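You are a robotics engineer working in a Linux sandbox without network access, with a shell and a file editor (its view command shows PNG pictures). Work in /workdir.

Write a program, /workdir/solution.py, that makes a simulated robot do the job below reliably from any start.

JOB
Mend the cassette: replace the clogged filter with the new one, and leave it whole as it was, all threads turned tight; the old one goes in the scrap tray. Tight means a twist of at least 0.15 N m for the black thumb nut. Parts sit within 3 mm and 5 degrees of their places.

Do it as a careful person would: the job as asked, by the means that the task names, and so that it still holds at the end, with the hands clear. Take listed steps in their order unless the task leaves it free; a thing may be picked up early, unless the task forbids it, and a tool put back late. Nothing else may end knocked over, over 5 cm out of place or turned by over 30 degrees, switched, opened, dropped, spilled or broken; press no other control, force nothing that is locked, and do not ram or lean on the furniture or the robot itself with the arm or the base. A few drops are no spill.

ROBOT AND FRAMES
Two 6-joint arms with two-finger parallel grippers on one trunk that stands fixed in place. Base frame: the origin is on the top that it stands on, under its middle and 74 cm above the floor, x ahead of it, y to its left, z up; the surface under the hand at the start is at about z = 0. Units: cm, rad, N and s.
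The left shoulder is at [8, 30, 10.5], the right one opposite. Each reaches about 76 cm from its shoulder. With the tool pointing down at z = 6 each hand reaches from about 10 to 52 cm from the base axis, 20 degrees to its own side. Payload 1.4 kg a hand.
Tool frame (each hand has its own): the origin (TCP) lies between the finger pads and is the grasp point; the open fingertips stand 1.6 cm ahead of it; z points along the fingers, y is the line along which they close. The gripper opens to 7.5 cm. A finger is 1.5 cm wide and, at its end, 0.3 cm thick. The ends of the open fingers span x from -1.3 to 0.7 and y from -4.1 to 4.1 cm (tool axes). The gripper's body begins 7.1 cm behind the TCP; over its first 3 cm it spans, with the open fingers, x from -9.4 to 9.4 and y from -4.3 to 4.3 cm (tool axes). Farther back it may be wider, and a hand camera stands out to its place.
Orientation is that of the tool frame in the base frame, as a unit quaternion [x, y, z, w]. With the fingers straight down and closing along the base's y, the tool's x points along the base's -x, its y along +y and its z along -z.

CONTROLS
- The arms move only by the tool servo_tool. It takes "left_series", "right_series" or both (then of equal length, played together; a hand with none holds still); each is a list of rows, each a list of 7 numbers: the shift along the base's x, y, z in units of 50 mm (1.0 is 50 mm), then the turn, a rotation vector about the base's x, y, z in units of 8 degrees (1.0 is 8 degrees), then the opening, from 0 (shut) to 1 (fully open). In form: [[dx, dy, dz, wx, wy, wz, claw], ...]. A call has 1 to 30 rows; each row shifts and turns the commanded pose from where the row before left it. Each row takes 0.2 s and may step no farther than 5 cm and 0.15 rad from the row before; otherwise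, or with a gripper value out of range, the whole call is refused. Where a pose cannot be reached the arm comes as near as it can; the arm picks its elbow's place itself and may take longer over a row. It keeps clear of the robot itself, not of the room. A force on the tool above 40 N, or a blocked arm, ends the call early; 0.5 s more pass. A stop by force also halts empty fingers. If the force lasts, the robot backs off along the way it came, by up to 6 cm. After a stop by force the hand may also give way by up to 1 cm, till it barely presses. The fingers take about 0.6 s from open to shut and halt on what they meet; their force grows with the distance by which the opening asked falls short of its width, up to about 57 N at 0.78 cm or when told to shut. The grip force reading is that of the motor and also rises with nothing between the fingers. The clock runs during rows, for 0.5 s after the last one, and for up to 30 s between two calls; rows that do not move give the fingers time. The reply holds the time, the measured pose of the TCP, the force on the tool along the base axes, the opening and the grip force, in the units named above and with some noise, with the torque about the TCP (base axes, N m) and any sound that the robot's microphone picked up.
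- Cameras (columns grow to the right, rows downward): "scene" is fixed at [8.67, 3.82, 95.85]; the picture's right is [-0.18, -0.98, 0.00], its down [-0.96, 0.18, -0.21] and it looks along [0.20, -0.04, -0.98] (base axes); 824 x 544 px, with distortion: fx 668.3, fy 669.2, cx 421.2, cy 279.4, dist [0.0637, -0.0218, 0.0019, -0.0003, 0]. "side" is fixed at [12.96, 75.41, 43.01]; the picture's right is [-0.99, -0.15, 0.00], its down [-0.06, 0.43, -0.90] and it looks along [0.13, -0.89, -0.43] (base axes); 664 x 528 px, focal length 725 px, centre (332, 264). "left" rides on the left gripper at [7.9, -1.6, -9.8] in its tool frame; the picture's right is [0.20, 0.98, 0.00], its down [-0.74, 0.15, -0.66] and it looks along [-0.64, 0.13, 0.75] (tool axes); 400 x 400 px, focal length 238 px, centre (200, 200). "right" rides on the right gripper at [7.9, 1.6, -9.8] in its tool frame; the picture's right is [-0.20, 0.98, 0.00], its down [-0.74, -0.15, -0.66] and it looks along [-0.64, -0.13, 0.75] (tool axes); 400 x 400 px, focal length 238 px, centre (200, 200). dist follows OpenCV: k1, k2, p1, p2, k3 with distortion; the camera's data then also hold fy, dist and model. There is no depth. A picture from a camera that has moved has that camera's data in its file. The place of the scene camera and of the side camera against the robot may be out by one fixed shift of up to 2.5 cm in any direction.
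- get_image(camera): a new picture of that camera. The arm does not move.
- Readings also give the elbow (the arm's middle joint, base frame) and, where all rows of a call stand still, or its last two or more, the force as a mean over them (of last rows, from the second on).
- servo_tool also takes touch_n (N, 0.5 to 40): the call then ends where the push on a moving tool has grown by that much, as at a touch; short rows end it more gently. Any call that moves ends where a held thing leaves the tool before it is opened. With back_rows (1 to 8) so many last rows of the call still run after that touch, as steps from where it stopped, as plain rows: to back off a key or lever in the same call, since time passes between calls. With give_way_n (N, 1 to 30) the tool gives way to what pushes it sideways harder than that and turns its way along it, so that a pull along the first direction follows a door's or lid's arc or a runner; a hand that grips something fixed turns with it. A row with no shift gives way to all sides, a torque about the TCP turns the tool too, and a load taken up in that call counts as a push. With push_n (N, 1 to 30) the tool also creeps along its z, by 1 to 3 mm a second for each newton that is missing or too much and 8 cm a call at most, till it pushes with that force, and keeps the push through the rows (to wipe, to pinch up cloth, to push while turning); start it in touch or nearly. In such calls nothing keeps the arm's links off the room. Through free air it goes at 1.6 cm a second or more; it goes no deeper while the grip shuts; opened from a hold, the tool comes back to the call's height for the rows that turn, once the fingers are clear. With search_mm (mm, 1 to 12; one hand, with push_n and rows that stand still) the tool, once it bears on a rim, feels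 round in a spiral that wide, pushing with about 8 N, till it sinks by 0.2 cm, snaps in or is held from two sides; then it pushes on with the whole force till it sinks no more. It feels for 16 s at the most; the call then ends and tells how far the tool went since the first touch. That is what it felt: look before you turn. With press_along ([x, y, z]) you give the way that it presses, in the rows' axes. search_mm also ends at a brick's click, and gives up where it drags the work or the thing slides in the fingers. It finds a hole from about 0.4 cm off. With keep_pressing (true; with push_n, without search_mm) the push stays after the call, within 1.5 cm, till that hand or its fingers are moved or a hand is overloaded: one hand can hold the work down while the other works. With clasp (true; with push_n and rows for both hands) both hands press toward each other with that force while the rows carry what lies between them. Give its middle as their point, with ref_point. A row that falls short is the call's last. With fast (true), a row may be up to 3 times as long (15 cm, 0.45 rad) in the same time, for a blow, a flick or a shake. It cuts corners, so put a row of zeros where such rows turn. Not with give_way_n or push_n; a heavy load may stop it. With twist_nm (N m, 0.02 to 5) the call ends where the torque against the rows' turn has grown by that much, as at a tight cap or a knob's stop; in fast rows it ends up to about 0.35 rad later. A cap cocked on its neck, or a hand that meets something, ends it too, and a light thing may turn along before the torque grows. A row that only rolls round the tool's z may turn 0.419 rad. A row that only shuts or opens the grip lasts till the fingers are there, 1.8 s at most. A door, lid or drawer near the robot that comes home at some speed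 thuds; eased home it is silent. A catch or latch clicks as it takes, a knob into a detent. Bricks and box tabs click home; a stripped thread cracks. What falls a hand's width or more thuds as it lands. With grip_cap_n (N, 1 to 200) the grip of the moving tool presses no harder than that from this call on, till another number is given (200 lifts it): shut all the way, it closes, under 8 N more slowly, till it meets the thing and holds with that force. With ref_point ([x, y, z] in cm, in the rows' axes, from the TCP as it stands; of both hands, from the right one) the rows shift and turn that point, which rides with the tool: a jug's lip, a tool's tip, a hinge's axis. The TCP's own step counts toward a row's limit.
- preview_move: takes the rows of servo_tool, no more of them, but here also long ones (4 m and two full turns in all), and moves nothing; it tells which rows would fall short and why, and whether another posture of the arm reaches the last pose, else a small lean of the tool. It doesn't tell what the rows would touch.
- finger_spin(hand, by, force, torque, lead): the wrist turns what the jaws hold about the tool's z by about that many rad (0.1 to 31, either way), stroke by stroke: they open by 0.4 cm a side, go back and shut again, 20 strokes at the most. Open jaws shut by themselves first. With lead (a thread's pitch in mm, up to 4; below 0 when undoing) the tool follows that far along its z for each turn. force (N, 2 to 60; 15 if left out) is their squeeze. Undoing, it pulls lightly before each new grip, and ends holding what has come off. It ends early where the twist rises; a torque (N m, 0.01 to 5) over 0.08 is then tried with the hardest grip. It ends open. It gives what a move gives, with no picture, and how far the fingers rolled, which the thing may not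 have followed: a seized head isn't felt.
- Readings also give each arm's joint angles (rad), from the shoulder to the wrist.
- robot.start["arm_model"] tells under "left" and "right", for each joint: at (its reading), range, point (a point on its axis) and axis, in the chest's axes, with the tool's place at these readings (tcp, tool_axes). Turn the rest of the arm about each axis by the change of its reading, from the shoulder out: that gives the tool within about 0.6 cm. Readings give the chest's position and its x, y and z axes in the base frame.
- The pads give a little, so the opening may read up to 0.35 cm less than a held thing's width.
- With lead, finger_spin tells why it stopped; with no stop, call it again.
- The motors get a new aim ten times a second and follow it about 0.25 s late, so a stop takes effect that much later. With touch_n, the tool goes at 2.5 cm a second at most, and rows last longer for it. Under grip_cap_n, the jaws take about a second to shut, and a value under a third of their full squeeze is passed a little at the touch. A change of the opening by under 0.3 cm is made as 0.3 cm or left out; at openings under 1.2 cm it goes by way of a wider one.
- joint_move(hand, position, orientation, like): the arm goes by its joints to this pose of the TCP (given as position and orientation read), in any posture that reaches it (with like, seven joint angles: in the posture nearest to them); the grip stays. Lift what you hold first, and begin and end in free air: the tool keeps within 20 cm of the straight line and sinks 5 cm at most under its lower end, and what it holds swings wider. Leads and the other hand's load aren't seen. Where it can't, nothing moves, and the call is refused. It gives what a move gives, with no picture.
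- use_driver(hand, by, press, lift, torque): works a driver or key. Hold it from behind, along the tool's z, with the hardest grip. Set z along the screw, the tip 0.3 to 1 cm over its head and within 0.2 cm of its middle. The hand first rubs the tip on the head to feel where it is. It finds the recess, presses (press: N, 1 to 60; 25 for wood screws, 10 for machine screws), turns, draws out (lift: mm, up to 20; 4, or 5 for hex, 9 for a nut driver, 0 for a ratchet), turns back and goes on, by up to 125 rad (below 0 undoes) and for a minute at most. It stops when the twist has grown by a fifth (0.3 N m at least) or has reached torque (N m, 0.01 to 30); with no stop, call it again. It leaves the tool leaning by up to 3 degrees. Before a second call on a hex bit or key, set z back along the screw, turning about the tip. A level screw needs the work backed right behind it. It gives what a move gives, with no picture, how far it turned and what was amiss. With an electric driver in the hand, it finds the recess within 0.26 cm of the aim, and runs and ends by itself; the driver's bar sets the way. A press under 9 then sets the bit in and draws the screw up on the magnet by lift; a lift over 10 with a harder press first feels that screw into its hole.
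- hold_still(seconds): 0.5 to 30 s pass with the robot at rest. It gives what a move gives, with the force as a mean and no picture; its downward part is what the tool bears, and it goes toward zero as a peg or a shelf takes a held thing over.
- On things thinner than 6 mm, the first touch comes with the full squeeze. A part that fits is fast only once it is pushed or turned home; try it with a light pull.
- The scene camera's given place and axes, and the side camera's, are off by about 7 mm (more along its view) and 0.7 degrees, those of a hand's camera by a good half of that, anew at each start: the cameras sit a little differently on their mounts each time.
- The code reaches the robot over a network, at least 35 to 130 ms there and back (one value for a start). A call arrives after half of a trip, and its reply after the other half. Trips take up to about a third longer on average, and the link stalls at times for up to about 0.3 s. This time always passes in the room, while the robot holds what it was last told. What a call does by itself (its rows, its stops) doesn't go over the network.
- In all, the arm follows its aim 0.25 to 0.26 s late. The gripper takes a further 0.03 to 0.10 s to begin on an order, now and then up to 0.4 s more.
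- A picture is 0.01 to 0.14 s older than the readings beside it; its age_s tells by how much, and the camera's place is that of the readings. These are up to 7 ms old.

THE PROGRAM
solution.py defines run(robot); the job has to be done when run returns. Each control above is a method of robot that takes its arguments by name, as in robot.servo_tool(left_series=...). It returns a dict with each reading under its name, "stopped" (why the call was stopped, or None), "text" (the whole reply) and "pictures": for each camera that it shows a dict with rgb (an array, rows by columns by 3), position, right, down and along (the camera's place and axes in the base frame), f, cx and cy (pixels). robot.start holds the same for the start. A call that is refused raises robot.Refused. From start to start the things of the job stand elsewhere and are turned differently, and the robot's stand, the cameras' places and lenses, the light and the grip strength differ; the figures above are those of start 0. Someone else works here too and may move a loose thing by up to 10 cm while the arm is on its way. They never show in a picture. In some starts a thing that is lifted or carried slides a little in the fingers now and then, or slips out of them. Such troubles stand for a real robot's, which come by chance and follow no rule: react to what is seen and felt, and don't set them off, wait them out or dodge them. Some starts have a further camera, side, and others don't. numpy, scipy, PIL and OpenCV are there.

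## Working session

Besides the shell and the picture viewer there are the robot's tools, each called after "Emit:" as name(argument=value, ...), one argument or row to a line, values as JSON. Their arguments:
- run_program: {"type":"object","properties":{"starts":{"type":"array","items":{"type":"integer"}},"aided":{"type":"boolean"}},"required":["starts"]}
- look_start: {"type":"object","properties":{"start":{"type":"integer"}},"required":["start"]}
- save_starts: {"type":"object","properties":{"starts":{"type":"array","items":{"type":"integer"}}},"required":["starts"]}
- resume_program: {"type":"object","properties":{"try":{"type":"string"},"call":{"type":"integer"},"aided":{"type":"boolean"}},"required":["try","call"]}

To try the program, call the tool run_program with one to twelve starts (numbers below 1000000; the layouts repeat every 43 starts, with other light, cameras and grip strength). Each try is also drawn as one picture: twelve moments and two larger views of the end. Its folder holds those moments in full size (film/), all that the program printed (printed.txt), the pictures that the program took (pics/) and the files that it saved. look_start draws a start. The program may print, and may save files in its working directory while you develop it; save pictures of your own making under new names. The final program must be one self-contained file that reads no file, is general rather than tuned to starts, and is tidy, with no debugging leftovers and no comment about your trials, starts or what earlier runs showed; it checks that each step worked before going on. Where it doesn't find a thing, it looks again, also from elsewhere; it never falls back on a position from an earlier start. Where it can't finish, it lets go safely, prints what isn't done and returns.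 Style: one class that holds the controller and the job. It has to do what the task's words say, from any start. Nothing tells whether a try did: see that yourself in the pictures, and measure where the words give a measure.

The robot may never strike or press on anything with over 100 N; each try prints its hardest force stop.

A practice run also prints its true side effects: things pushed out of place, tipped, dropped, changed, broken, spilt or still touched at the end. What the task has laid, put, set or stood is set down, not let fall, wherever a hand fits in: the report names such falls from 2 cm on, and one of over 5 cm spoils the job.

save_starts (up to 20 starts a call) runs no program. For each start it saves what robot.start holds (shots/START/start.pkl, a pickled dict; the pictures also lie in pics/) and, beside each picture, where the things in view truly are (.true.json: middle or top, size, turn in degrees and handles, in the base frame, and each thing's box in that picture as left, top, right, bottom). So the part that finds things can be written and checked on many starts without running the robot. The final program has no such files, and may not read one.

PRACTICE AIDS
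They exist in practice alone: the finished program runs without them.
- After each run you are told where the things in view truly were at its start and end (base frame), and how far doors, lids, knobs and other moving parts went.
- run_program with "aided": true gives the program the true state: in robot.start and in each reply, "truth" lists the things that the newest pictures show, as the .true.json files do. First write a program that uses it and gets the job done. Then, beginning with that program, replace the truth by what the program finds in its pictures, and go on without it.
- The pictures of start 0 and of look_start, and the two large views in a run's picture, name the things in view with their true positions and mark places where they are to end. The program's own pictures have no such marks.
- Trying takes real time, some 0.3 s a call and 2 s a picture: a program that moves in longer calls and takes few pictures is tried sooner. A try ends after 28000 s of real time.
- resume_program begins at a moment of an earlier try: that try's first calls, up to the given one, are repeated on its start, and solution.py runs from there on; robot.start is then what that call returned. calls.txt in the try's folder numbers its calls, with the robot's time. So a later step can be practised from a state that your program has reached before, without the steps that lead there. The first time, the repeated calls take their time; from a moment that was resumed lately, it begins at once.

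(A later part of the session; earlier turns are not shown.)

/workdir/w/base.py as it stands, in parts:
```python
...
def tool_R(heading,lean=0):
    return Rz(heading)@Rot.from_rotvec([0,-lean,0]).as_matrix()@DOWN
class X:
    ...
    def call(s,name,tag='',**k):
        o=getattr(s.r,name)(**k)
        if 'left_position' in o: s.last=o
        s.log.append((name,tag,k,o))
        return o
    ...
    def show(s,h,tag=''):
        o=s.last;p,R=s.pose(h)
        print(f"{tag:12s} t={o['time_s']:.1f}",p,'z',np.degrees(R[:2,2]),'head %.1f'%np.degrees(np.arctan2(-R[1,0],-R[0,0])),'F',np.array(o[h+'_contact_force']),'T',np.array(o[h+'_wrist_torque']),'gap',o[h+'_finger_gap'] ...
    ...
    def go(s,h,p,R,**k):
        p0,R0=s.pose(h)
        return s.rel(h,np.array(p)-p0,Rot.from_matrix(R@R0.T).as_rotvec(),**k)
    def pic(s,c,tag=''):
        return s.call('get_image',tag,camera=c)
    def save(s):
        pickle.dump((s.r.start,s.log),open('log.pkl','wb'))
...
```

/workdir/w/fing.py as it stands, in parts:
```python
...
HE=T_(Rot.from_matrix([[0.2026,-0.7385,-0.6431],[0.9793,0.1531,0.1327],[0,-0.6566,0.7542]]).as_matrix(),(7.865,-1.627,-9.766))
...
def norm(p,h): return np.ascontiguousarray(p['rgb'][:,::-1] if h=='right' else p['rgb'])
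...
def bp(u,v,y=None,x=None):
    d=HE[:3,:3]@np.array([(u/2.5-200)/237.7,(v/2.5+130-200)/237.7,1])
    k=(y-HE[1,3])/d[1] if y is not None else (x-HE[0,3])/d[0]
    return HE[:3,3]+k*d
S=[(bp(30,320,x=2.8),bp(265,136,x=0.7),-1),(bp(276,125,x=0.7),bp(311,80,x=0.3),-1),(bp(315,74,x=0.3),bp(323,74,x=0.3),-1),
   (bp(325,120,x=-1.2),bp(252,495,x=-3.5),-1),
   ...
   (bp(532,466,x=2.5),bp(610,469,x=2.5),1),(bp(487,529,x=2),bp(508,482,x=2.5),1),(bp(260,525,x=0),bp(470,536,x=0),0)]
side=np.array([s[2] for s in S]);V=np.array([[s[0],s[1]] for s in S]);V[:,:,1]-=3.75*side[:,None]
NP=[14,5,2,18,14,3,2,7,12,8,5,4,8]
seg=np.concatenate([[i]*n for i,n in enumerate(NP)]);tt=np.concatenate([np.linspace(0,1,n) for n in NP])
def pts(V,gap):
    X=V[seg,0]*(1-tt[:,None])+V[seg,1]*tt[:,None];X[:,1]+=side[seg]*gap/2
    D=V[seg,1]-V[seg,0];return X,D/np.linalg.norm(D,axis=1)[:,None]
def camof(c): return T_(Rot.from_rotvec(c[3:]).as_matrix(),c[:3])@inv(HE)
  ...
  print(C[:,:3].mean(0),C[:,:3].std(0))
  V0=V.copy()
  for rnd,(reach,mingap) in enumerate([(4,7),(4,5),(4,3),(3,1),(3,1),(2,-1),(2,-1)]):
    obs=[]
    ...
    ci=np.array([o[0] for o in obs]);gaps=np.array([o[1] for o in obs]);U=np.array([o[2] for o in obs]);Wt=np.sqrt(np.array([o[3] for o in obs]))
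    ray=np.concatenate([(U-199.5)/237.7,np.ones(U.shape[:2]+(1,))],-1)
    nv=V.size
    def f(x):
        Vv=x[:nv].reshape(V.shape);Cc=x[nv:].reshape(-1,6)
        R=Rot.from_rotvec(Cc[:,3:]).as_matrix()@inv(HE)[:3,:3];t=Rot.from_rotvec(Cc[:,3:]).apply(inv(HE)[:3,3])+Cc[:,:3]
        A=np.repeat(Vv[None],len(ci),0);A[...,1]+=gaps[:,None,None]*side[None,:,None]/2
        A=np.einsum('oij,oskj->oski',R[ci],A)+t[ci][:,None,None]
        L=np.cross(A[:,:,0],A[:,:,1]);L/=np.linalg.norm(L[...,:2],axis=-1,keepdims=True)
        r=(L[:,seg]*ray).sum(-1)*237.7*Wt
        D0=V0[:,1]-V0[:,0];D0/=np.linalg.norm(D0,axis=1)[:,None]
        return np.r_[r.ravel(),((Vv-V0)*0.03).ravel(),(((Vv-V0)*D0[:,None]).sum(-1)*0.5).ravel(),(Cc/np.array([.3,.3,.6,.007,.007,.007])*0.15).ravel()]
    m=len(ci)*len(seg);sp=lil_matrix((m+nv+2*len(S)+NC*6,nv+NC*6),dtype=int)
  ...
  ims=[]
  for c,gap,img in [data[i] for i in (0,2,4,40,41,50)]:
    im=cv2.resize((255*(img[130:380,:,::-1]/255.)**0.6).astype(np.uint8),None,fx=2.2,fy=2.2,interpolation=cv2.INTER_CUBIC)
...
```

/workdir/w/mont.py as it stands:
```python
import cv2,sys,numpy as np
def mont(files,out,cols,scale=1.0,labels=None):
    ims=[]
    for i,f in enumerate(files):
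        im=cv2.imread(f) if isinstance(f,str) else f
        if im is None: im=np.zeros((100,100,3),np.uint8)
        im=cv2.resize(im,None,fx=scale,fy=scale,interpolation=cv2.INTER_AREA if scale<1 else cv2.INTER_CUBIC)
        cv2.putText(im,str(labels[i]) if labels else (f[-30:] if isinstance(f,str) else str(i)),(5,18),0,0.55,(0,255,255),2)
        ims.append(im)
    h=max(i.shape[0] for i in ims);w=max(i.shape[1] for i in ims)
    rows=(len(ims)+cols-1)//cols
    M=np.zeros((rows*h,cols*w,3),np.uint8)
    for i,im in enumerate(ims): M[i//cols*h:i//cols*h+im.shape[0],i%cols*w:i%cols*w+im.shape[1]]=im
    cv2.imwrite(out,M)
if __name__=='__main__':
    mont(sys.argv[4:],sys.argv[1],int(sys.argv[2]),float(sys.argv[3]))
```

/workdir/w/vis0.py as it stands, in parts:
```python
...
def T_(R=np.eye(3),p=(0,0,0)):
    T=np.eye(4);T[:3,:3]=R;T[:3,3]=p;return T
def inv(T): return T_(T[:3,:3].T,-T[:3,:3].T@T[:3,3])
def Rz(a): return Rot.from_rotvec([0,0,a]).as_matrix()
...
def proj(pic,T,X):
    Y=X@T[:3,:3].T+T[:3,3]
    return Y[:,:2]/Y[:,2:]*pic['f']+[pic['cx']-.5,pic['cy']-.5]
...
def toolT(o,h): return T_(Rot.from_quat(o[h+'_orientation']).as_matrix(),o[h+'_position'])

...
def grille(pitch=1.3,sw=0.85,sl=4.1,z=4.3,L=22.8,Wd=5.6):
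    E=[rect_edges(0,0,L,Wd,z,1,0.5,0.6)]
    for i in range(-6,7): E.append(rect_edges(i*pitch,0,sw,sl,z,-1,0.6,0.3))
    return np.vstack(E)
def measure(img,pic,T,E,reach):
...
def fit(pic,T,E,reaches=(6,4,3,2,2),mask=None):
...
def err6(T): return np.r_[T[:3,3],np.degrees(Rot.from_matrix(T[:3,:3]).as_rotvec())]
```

View /workdir/w/m0.png

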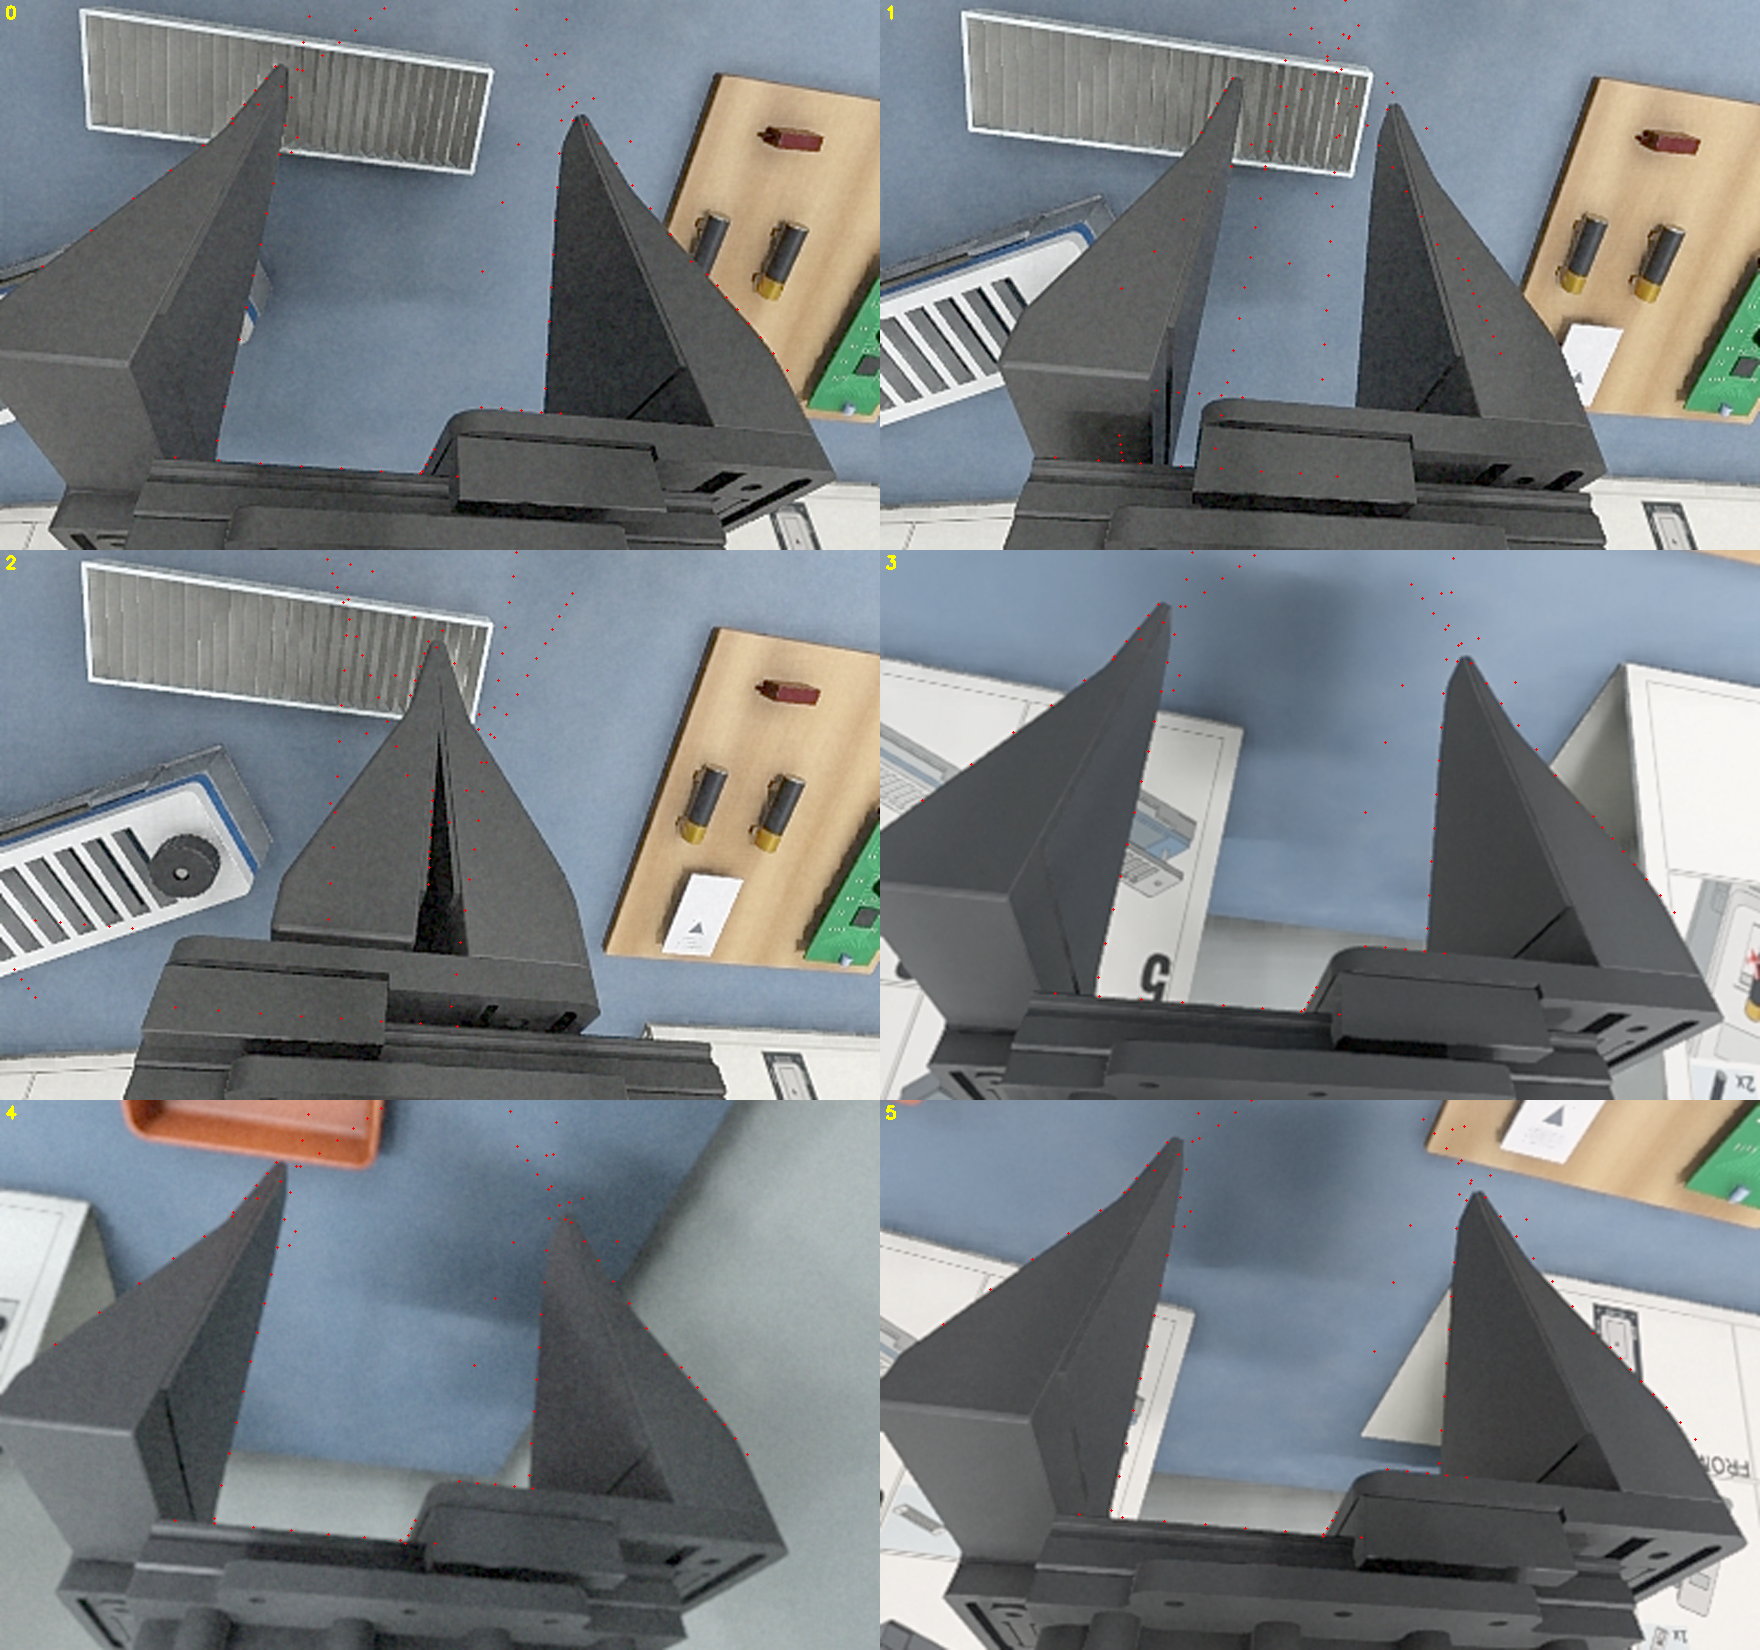

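```bash
cd /workdir/w && python3 - <<'E'
s=open('fing.py').read()
a=s.index('S=[(bp(30');b=s.index('side=np.array')
s=s[:a]+'''C26=np.array([0.0,0.0,0.0])
def ray(u,v): return HE[:3,:3]@np.array([(u/2.5-200)/237.7,(v/2.5+130-200)/237.7,1])
def tri(p0,p1,q0,q1,sd):
    n=np.cross(ray(*q0),ray(*q1));o=HE[:3,3]+C26;o2=o+[0,sd*1.835,0]
    return tuple(o+ray(*p)*((o2-o)@n)/(ray(*p)@n) for p in (p0,p1))+(sd,)
S=[tri((30,319),(265,136),(165,347),(358,158),-1),tri((276,125),(311,80),(366,147),(400,92),-1),tri((315,74),(323,74),(402,130),(412,30),-1),
   tri((325,120),(252,495),(410,110),(340,500),-1),
   tri((620,455),(638,175),(541,460),(566,156),1),tri((641,163),(651,138),(566,156),(578,121),1),tri((656,131),(664,131),(580,130),(590,30),1),tri((670,137),(718,211),(592,121),(636,208),1),
   tri((727,223),(860,386),(636,208),(765,386),1),tri((872,403),(942,528),(770,395),(826,533),1),
   (bp(532,466,x=2.5),bp(610,469,x=2.5),1),(bp(487,529,x=2),bp(508,482,x=2.5),1),(bp(260,525,x=0),bp(470,536,x=0),0)]
def atdepth(u,v,ref):
    r=ray(u,v);return HE[:3,3]+r*((ref-HE[:3,3])@HE[:3,2])
S[2]=(atdepth(315,74,S[1][1]),atdepth(323,74,S[1][1]),-1)
S[6]=(atdepth(656,131,S[7][0]),atdepth(664,131,S[7][0]),1)
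'''+s[b:]
s=s.replace('((Vv-V0)*0.03)','((Vv-V0)*pri)').replace("    obs=[]\n","    obs=[];pri=[3,1,1,0.5,0.5,0.3,0.3][rnd]\n").replace("sum(-1)*0.5)","sum(-1)*10)").replace("  V0=V.copy()","  V0=V.copy();print(V.reshape(-1,6))").replace("[(4,7),(4,5),(4,3),(3,1),(3,1),(2,-1),(2,-1)]","[(4,3),(4,3),(3,3),(3,1),(3,1),(2,-1),(2,-1)]")
s=s.replace("    ray=np.concatenate","    rays=np.concatenate").replace("L[:,seg]*ray)","L[:,seg]*rays)")
s=s.replace("(Cc/np.array([.3,.3,.6,.007,.007,.007])*0.15).ravel()]","(Cc/np.array([.3,.3,.6,.007,.007,.007])*0.3).ravel()]")
open('fing.py','w').write(s)
E
time python3 fing.py
```

```text
[ 0.15 -0.25 -0.02] [0.22 0.22 0.43]
[[ 0.2  -2.6  -5.12  0.4  -0.8  -0.95]
 [ 0.2  -0.78 -0.33  0.48 -0.42  1.  ]
 [ 0.59 -0.36  1.08  0.63 -0.19  1.08]
 [-0.69 -0.17  1.23 -6.34 -0.32 -4.71]
 [-5.02  0.08 -3.73 -0.77 -0.16  1.16]
 [-0.46 -0.18  1.25  0.18 -0.13  1.44]
 [ 0.56 -0.21  1.2   0.6  -0.03  1.2 ]
 [ 0.52  0.13  1.1   0.59  0.57 -1.29]
 [ 0.69  0.58 -1.72  0.29  2.18 -4.72]
 [ 0.12  2.41 -4.9   0.32  2.34 -6.81]
 [ 2.5  -3.97 -7.43  2.5  -3.22 -7.39]
 [ 2.   -4.28 -7.81  2.5  -4.2  -7.59]
 [ 0.   -2.8  -7.27  0.   -0.37 -7.23]]
0 0.12979647681300058 0.902167914860071 [ 0.09 -0.15  0.19] [0.21 0.22 0.45] [ 0.06  0.03 -0.02] [0.25 0.31 0.26]
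1 0.12830995113598262 0.9067729083665339 [ 0.03 -0.03  0.12] [0.22 0.22 0.46] [ 0.01  0.   -0.  ] [0.25 0.26 0.25]
2 0.11656013580980878 0.9222789529135262 [ 0.05 -0.03  0.12] [0.23 0.22 0.46] [ 0.01  0.01 -0.02] [0.24 0.25 0.25]
3 0.11759316019480336 0.9178999844212494 [ 0.03 -0.01  0.06] [0.23 0.22 0.46] [ 0.    0.   -0.01] [0.25 0.28 0.25]
4 0.1210354226153336 0.9236711990111248 [0.02 0.   0.07] [0.23 0.22 0.46] [ 0. -0. -0.] [0.25 0.25 0.25]
5 0.11732871823139084 0.904420273084934 [0.01 0.   0.03] [0.22 0.23 0.46] [ 0.   -0.01 -0.  ] [0.24 0.24 0.24]
6 0.1159547366454386 0.9040317559153176 [ 0.01 -0.    0.02] [0.22 0.23 0.46] [ 0.   -0.01 -0.  ] [0.24 0.24 0.25]
[[ 0.67 -2.45 -5.21  0.7  -0.67 -1.02 -1.  ]
 [ 0.65 -0.64 -0.46  0.64 -0.39  0.95 -1.  ]
 [ 0.64 -0.37  1.09  0.72 -0.21  1.46 -1.  ]
 [-0.68  0.05  1.21 -6.18 -0.31 -4.86 -1.  ]
 [-5.08  0.19 -3.68 -0.79 -0.04  1.19  1.  ]
 [-0.52 -0.03  1.4   0.13 -0.01  1.56  1.  ]
 [-0.42 -0.    1.53  0.52 -0.01  1.53  1.  ]
 [ 0.69  0.3   1.14  0.67  0.76 -1.25  1.  ]
 [ 0.68  0.89 -1.55  0.68  2.22 -4.75  1.  ]
 [ 0.59  2.36 -4.85  0.55  2.42 -6.79  1.  ]
 [ 0.27 -4.02 -6.49  0.78 -3.27 -6.4   1.  ]
 [ 1.05 -2.17 -6.52  1.83 -2.08 -6.91  1.  ]
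 [ 0.08 -2.8  -7.04  0.05 -0.37 -7.03  0.  ]]
[-0.5  -0.43 -0.95] [0.67 0.5  0.98]
real	0m14.688s
user	0m13.359s
sys	0m1.523s
```

View /workdir/w/m0.png

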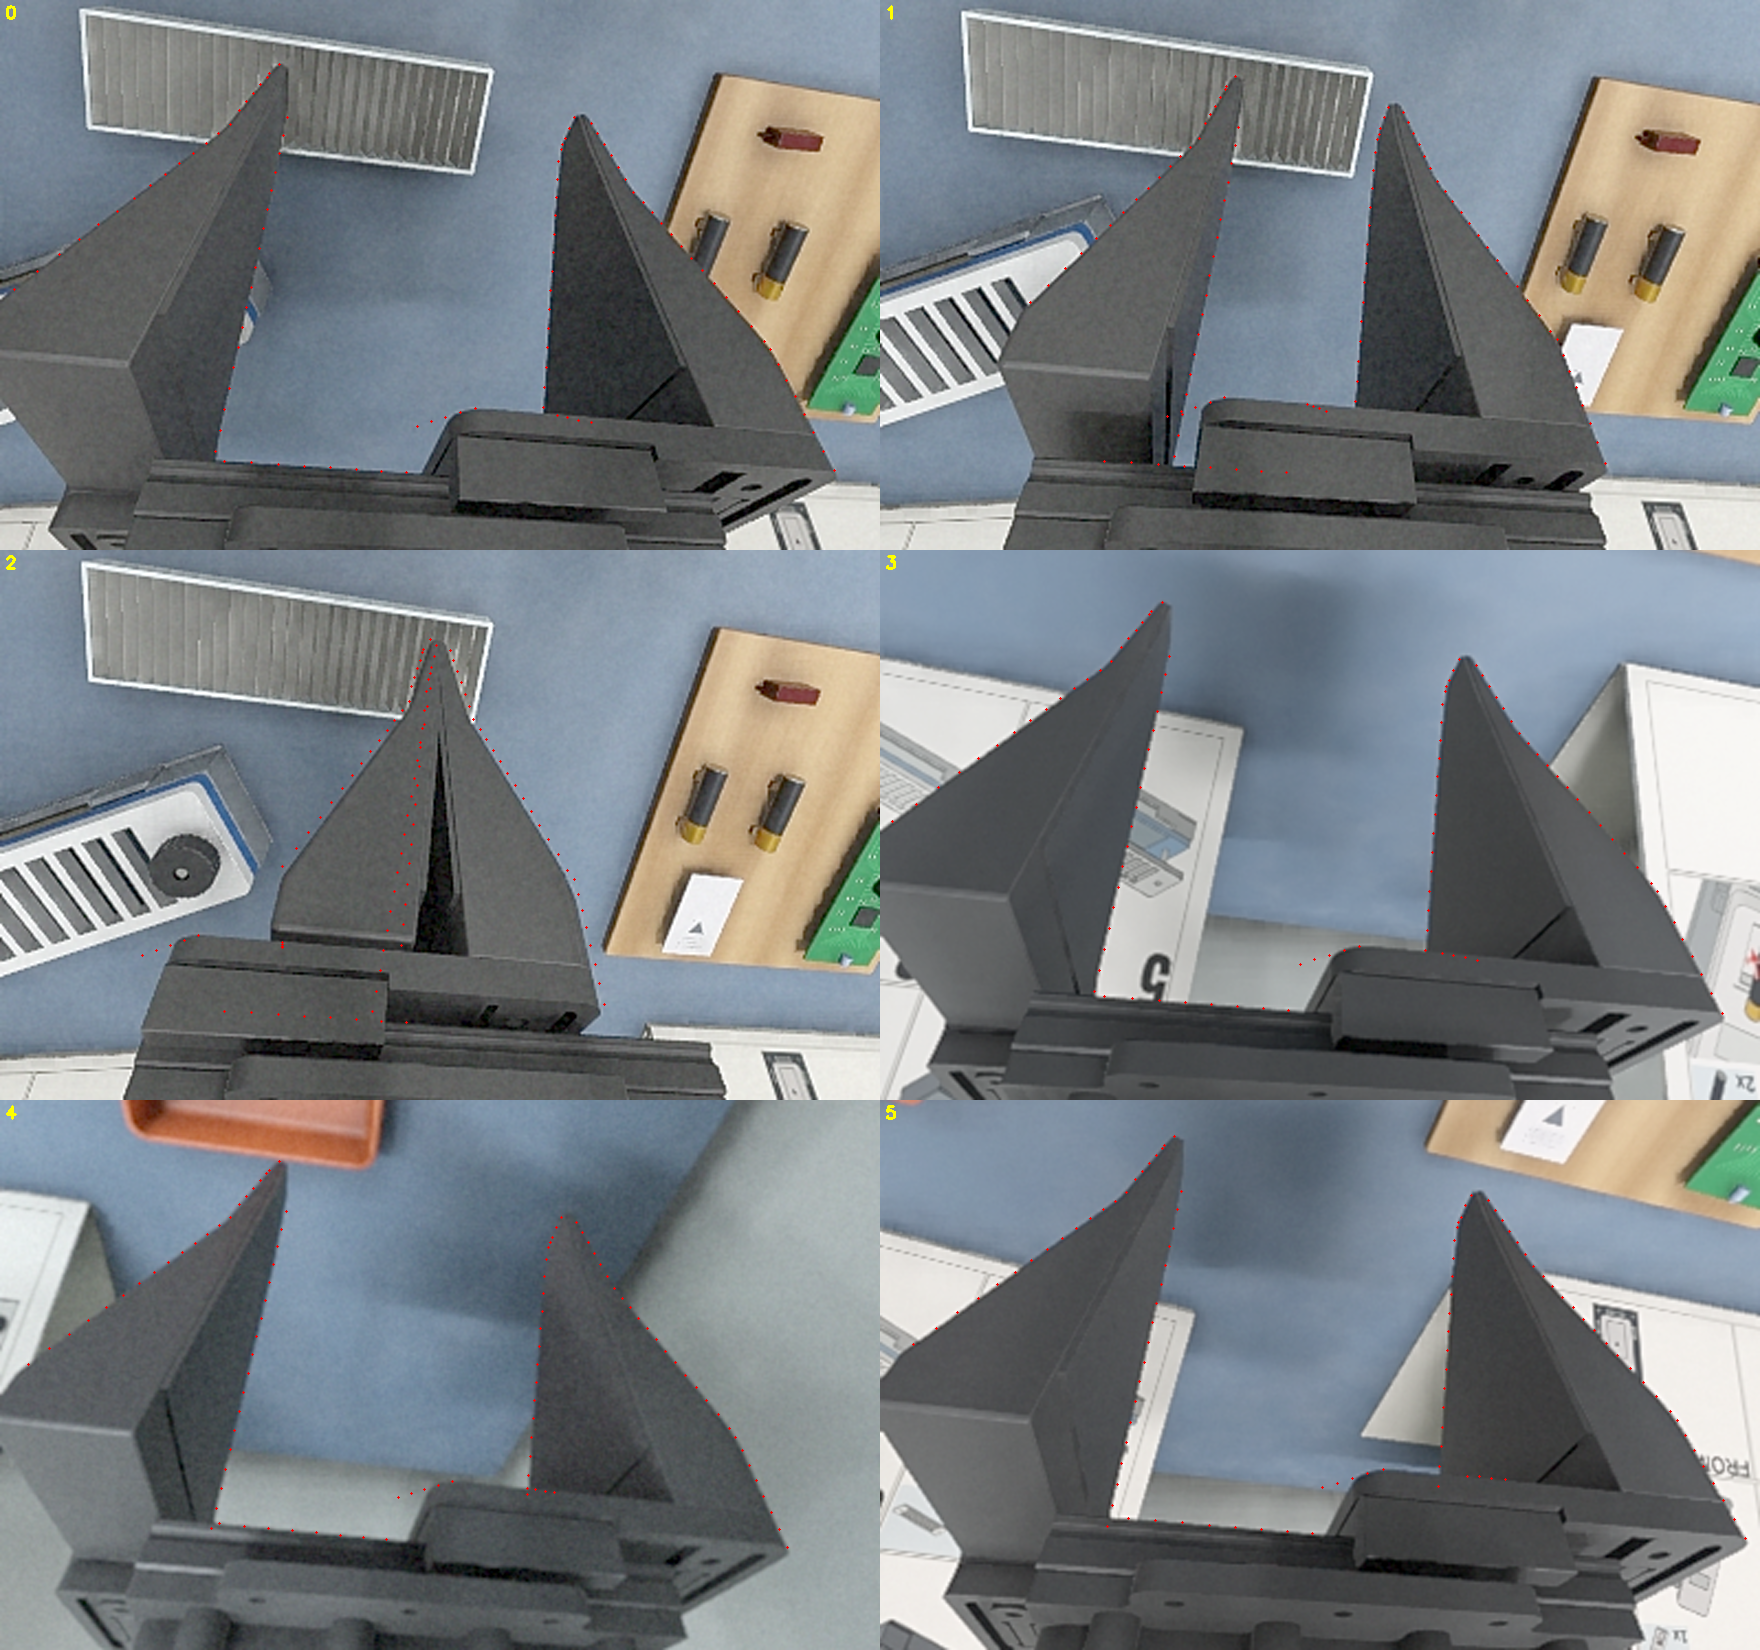

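```bash
cd /workdir/w && python3 - <<'E'
s=open('fing.py').read()
s=s.replace("V[:,:,1]-=3.75*side[:,None]\n","""V[:,:,1]-=3.75*side[:,None]
V=np.array([[.67,-2.45,-5.21,.68,-.67,-1.02],[.66,-.66,-.5,.66,-.35,1.15],[.65,-.22,1.55,.65,-.08,1.55],[-.8,.05,1.1,-6.18,-.31,-4.86],[-5.08,.19,-3.68,-.85,-.04,1.12],
[-.45,-.03,1.45,.3,-.01,1.55],[.65,.08,1.55,.65,.22,1.55],[.68,.3,1.14,.67,.76,-1.15],[.68,.89,-1.55,.68,2.2,-4.7],[.6,2.36,-4.95,.55,2.42,-6.7],
[.6,-3.6,-6.5,.6,-2.6,-6.5],[.6,0,0,.6,0,0],[.06,-2.5,-7.03,.06,-.37,-7.03]]).reshape(-1,2,3)
V=V[[0,1,2,3,4,5,6,7,8,9,10,12]];side=side[[0,1,2,3,4,5,6,7,8,9,10,12]];S=S[:12]
""").replace("NP=[14,5,2,18,14,3,2,7,12,8,5,4,8]","NP=[14,5,2,18,14,3,2,7,12,8,5,8]").replace("(2,-1),(2,-1)","(2,1),(2,1)").replace("(0,2,4,40,41,50)","(0,3,41,50)")
s=s.replace("(((Vv-V0)*D0[:,None]).sum(-1)*10)","(((Vv-V0)*D0[:,None]).sum(-1)*30)").replace("((Vv-V0)*pri)","((Vv-V0)*(pri+20*np.isin(np.arange(12),(2,6)))[:,None,None])")
open('fing.py','w').write(s)
E
python3 fing.py | tail -16
```

```text
4 0.11102584965185787 0.9328352339756193 [-0.    0.    0.06] [0.23 0.22 0.46] [ 0.   -0.01 -0.01] [0.25 0.25 0.25]
5 0.10456845224195135 0.9368188279892592 [-0.   -0.    0.06] [0.22 0.23 0.46] [ 0.   -0.01 -0.  ] [0.25 0.25 0.25]
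6 0.10454213382051948 0.9383751285499565 [-0.   -0.    0.06] [0.22 0.23 0.46] [ 0.   -0.01 -0.  ] [0.25 0.25 0.25]
[[ 0.7  -2.43 -5.22  0.69 -0.68 -1.01 -1.  ]
 [ 0.66 -0.65 -0.5   0.65 -0.36  1.15 -1.  ]
 [ 0.66 -0.22  1.56  0.64 -0.08  1.54 -1.  ]
 [-0.76  0.04  1.07 -6.16 -0.3  -4.88 -1.  ]
 [-5.07  0.2  -3.69 -0.81 -0.04  1.08  1.  ]
 [-0.45 -0.01  1.45  0.3  -0.    1.53  1.  ]
 [ 0.64  0.08  1.54  0.66  0.22  1.56  1.  ]
 [ 0.67  0.34  1.15  0.66  0.77 -1.15  1.  ]
 [ 0.67  0.92 -1.54  0.68  2.23 -4.69  1.  ]
 [ 0.59  2.39 -4.95  0.56  2.44 -6.7   1.  ]
 [ 0.78 -3.6  -6.44  0.82 -2.6  -6.41  1.  ]
 [ 0.07 -2.5  -7.05  0.05 -0.37 -7.05  0.  ]]
[-0.52 -0.42 -0.91] [0.64 0.5  1.02]
```

View /workdir/w/m0.png

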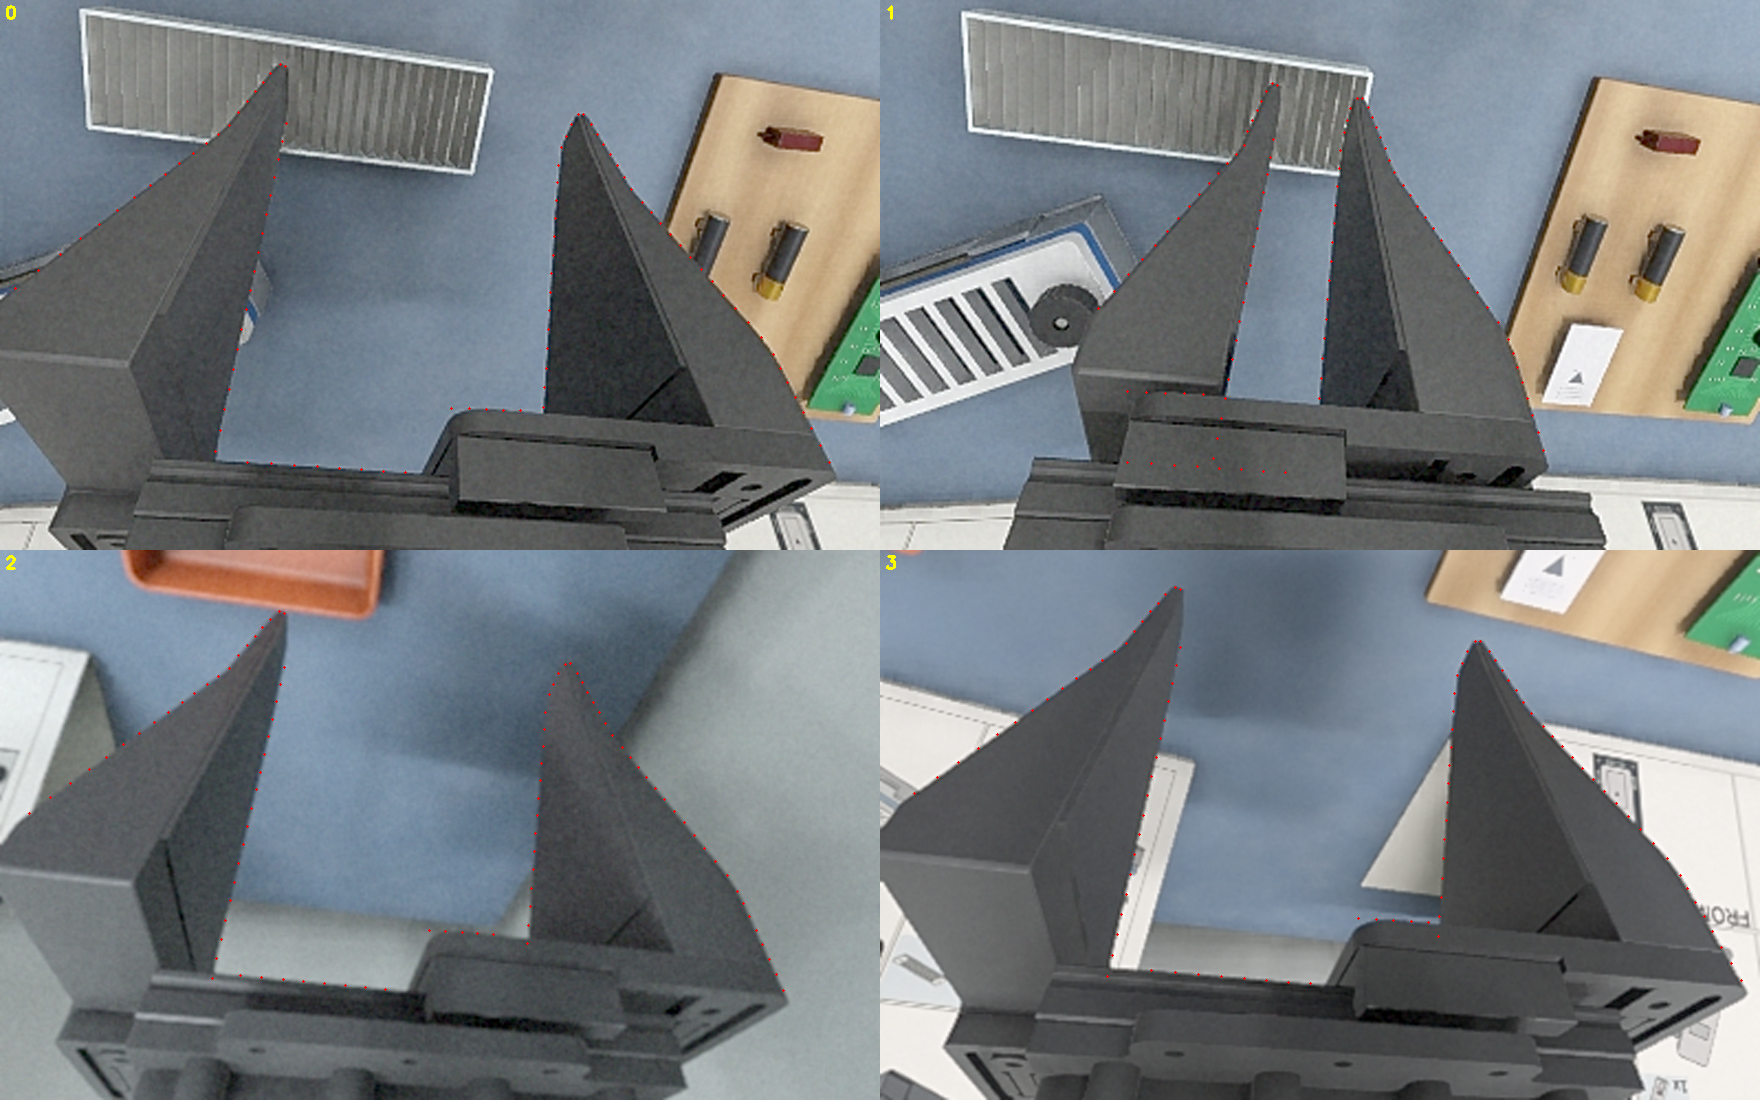

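```bash
cd /workdir/w && cat > base2.py <<'E'
HE=T_(Rot.from_matrix([[0.2026,-0.7385,-0.6431],[0.9793,0.1531,0.1327],[0,-0.6566,0.7542]]).as_matrix(),(7.865,-1.627,-9.766))
PIC=dict(f=237.7,cx=200,cy=200)
FV=np.array([[0.70,-2.43,-5.22,0.69,-0.68,-1.01,-1,14],[0.66,-0.65,-0.5,0.65,-0.36,1.15,-1,5],[0.66,-0.22,1.56,0.64,-0.08,1.54,-1,2],[-0.76,0.04,1.07,-6.16,-0.3,-4.88,-1,18],
[-5.07,0.2,-3.69,-0.81,-0.04,1.08,1,14],[-0.45,-0.01,1.45,0.3,0,1.53,1,3],[0.64,0.08,1.54,0.66,0.22,1.56,1,2],[0.67,0.34,1.15,0.66,0.77,-1.15,1,7],[0.67,0.92,-1.54,0.68,2.23,-4.69,1,12],[0.59,2.39,-4.95,0.56,2.44,-6.7,1,8],[0.07,-2.5,-7.05,0.05,-0.37,-7.05,0,8]])
def finger_edges(gap):
    out=[]
    for r in FV:
        d=(r[3:6]-r[:3])/np.linalg.norm(r[3:6]-r[:3])
        for t in np.linspace(0,1,int(r[7])):
            p=r[:3]*(1-t)+r[3:6]*t+[0,r[6]*gap/2,0];n=np.cross(p-HE[:3,3],d)
            out.append(np.r_[p,d,n/np.linalg.norm(n)])
    return np.array(out)
def calib(pic,h):
    img=np.ascontiguousarray(pic['rgb'][:,::-1] if h=='right' else pic['rgb'])[...,2].astype(np.float32)
    b=cv2.GaussianBlur(np.log(img+10),(0,0),1.5);gy,gx=np.gradient(b);T=inv(HE);E=finger_edges(7.5)
    Y=E[:,:3]@T[:3,:3].T+T[:3,3];u=proj(PIC,T,E[:,:3]);t=proj(PIC,T,E[:,:3]+.01*E[:,3:6])-u;t/=np.linalg.norm(t,axis=1)[:,None];n=np.c_[-t[:,1],t[:,0]]
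    G=np.stack(np.meshgrid(np.arange(-.8,.81,.08),np.arange(-.8,.81,.08),np.arange(-1.5,1.51,.15)),-1).reshape(-1,3).astype(np.float32)
    Z=Y[None].astype(np.float32)+G[:,None];uv=np.clip(np.rint(Z[...,:2]/Z[...,2:]*237.7+199.5),0,399).astype(int)
    sc=np.clip(-(gx[uv[...,1],uv[...,0]]*n[:,0]+gy[uv[...,1],uv[...,0]]*n[:,1]),-.03,.08).sum(1)
    c=np.r_[G[sc.argmax()],0,0,0]
    cam=lambda c:T_(Rot.from_rotvec(c[3:]).as_matrix(),c[:3])@inv(HE)
    P=np.diag(1/np.array([.25,.25,.5,.0045,.0045,.0045])**2)*0.3**2
    for r in (4,3,2,2):
        u,n,d,g,ok=measure(img,PIC,cam(c),E,r);tgt=(u*n).sum(1)+d
        for it in range(5):
            T=cam(c);Y=E[:,:3]@T[:3,:3].T+T[:3,3];res=tgt-(proj(PIC,T,E[:,:3])*n).sum(1)
            a=237.7*np.c_[n/Y[:,2:],-(n*Y[:,:2]).sum(1)/Y[:,2]**2];J=np.c_[a,np.cross(Y,a)]
            w=ok*np.minimum(g/25,1)/(1+(res/(r*0.2))**2)**2
            c=c+np.linalg.solve(J.T@(J*w[:,None])+P,J.T@(w*res)-P@c)
    H=inv(cam(c))
    if h=='right': H=np.diag([1,-1,1,1.])@H@np.diag([-1,1,1,1.])
    return H,c,(ok&(abs(res)<.6)).mean()
GR=grille(1.3,0.9,4.2)
def nominal(h): return HE if h=='left' else np.diag([1,-1,1,1.])@HE@np.diag([-1,1,1,1.])
E
cat > base3.py <<'E'
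_out=open('dbg.txt','a')
def print(*a):
    _out.write(' '.join(str(v) for v in a)+'\n');_out.flush()
class Y(X):
    def setup(s,he=None):
        s.he={}
        for h in ('left','right'):
            if he: s.he[h]=he[h]
            else: s.he[h],c,q=calib(s.r.start['pictures'][h],h);print(h,c,q)
        s.E={'left':np.eye(4),'right':np.eye(4)}
    def read(s,h): return toolT(s.last,h)
    def true(s,h): return s.E[h]@s.read(h)
    def look(s,h,W,model=None,tag='look'):
        p=s.pic(h,tag)['pictures'][h]
        T0=inv(s.true(h)@s.he[h])@W
        best=None
        for dx in (0,-.6,.6,-1.2,1.2):
            r=fit(p,T0@T_(p=(dx,0,0)),GR if model is None else model)
            if best is None or r[1]>best[1]: best=r
        tool=W@inv(best[0])@inv(s.he[h]);s.E[h]=tool@inv(s.read(h))
        print(tag,best[1],best[2],'%.2f'%best[3],'dp',tool[:3,3]-s.read(h)[:3,3],err6(s.E[h])[3:],'in W',(inv(W)@tool)[:3,3],np.degrees((inv(W)@tool)[:2,2]))
    def to(s,h,T,n=4,tol=0.06,**k):
        for i in range(n):
            G=inv(s.E[h])@T;e=err6(inv(G)@s.read(h))
            if i and np.linalg.norm(e[:3])<tol and np.linalg.norm(e[3:])<0.5: break
            s.go(h,G[:3,3],G[:3,:3],**k)
        print('to',i,err6(inv(G)@s.read(h)),s.last['stopped'])
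    def said(s,o):
        print('   >>',{k:v for k,v in o.items() if not k.startswith(('left_','right_','chest','left j','right j')) and k not in('text','truth','pictures')})
def run(robot):
    x=Y(robot)
    try: exp(x)
    finally: x.save()
E
cat > e3.py <<'E'
def exp(x):
    x.setup();h='left'
    W=T_(Rz(np.radians(-112)),(27.4,0,0))
    at=lambda a,b,z,hd=0:W@T_(tool_R(np.radians(hd)),(a,b,z))
    x.to(h,at(-10,0,11,50),2);x.look(h,W)
    x.to(h,at(-10,0,8.5,50));x.look(h,W)
    x.to(h,at(-10,0,6.2,50),g=0.55);x.look(h,W)
    x.to(h,at(-10,0,6.2,50));x.look(h,W)
    x.show(h)
    for i in range(4):
        o=x.call('finger_spin',hand=h,by=-12,lead=-0.8,force=25,torque=0.6);x.said(o);x.show(h)
        x.look(h,W);x.pic('side')
        if x.last[h+'_finger_force']>3: break
E
cat > mk.sh <<'E'
#!/bin/bash
cd /workdir/w; cat vis0.py base.py base2.py base3.py $1 > ../solution.py
E
chmod +x mk.sh; ./mk.sh e3.py
```

```text
(no output)
```

Emit:
run_program(
  starts=[0],
  aided=true,
)

```text
start 0: the program ran to its end; ended at 52 s after 19 calls; force stops 0; side effects: fc nut0 is still touched; picture: runs/006_start0/film.png
truly, at the start (base frame, cm): cassette frame middle [27.4, 0.0, 2.8], turned -112.0 degrees; carbon pad middle [27.4, 0.0, 0.7], turned -112.0 degrees; new filter middle [32.1, 24.4, 0.8], turned -151.0 degrees; dust screen middle [27.4, 0.0, 3.1], turned -112.0 degrees; grille middle [27.4, 0.0, 3.9], turned -112.0 degrees; black thumb nut middle [31.2, 9.3, 5.0], turned -112.0 degrees; black thumb nut middle [23.5, -9.2, 5.0], turned -112.0 degrees; clogged filter middle [27.4, 0.0, 1.9], turned -112.0 degrees; scrap tray top [33.5, -22.3, 0.4], turned -94.0 degrees; scrap tray middle [33.5, -22.3, 1.4], turned -94.0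 degrees; battery lid middle [33.7, 44.2, 1.7], turned -90.0 degrees; parts board middle [27.9, 49.2, 0.8], turned -90.0 degrees; circuit board middle [30.9, 54.3, 2.1], turned -92.0 degrees; filter cassette leaflet middle [60.8, 6.0, 13.3], turned -92.0 degrees; key mat middle [21.1, 54.4, 1.2], turned -90.0 degrees; remote control leaflet middle [53.3, 66.0, 13.3], turned -90.0 degrees
truly, at the end (base frame, cm): cassette frame middle [27.3, 0.0, 2.8], turned -112.0 degrees; carbon pad middle [27.3, 0.0, 0.7], turned -112.0 degrees; new filter middle [32.1, 24.4, 0.8], turned -151.0 degrees; dust screen middle [27.3, 0.0, 3.1], turned -112.0 degrees; grille middle [27.3, 0.0, 3.9], turned -112.0 degrees; black thumb nut middle [31.0, 9.2, 5.0], turned 7.0 degrees; black thumb nut middle [23.5, -9.3, 5.0], turned -112.0 degrees; clogged filter middle [27.3, 0.0, 1.9], turned -112.0 degrees; scrap tray top [33.5, -22.3, 0.4], turned -94.0 degrees; scrap tray middle [33.5, -22.3, 1.4], turned -94.0 degrees; filter cassette leaflet middle [60.8, 6.0, 13.3], turned -92.0 degrees; black battery middle [26.9, 42.0, 1.5], turned -90.0 degrees; battery lid middle [33.7, 44.2, 1.7], turned -90.0 degrees; black battery middle [26.9, 46.4, 1.5], turned -90.0 degrees; parts board middle [27.9, 49.2, 0.8], turned -90.0 degrees
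```

```bash
cd /workdir/w; cat ../runs/006*/dbg.txt; python3 mont.py m0.png 3 1.2 $(ls ../runs/006*/pics/0*[1-9]*_left.png) $(ls ../runs/006*/pics/*_side.png | tail -1)
```

```text
left [-0.08  0.07 -0.08  0.01 -0.    0.  ] 0.946236559139785
right [-0.44  0.14  0.64  0.    0.    0.01] 0.7849462365591398
to 1 [-0.1   0.05 -0.2   0.04 -0.16  0.01] None
look 209 228 0.20 dp [ 0.4   0.15 -0.51] [ 0.11  2.42 -0.06] in W [-10.27   0.42  10.69] [ 0.93 -2.19]
to 3 [-0.12 -0.   -0.14 -0.2  -0.33 -0.29] None
look 175 193 0.26 dp [ 0.47  0.11 -0.53] [ 0.41  3.05 -0.31] in W [-9.94  0.25  8.6 ] [ 0.03 -0.31]
to 3 [-0.   -0.02 -0.04 -0.11 -0.11 -0.04] None
look 177 223 0.25 dp [ 0.4   0.05 -0.46] [ 0.21  2.65 -0.92] in W [-9.93  0.08  6.3 ] [0.03 0.61]
to 2 [-0.01  0.01  0.04 -0.08  0.01  0.26] None
look 176 218 0.25 dp [ 0.42 -0.02 -0.44] [ 0.25  2.52 -1.19] in W [-9.94  0.06  6.18] [-0.14  0.15]
             t=12.7 [30.76  9.22  6.62] z [ 2.71 -0.14] head -61.4 F [-6.1  5.8 -2.4] T [-0.07 -0.05 -0.08] gap 4.1 0.1 None []
   >> {'stopped': 'the arm has no room for the strokes', 'time_s': 51.3, 'fingers rolled': -2.147, 'strokes': 5}
             t=51.3 [31.18  8.98  6.09] z [1.39 0.17] head 83.8 F [ 1.6 -2.3  1.5] T [ 0.2  -0.02  0.01] gap 2.42 21.6 the arm has no room for the strokes []
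look 120 124 0.15 dp [-0.03  0.41 -0.15] [ 0.46  1.3  -0.65] in W [-10.11  -0.04   5.94] [-0.61 -0.14]
```

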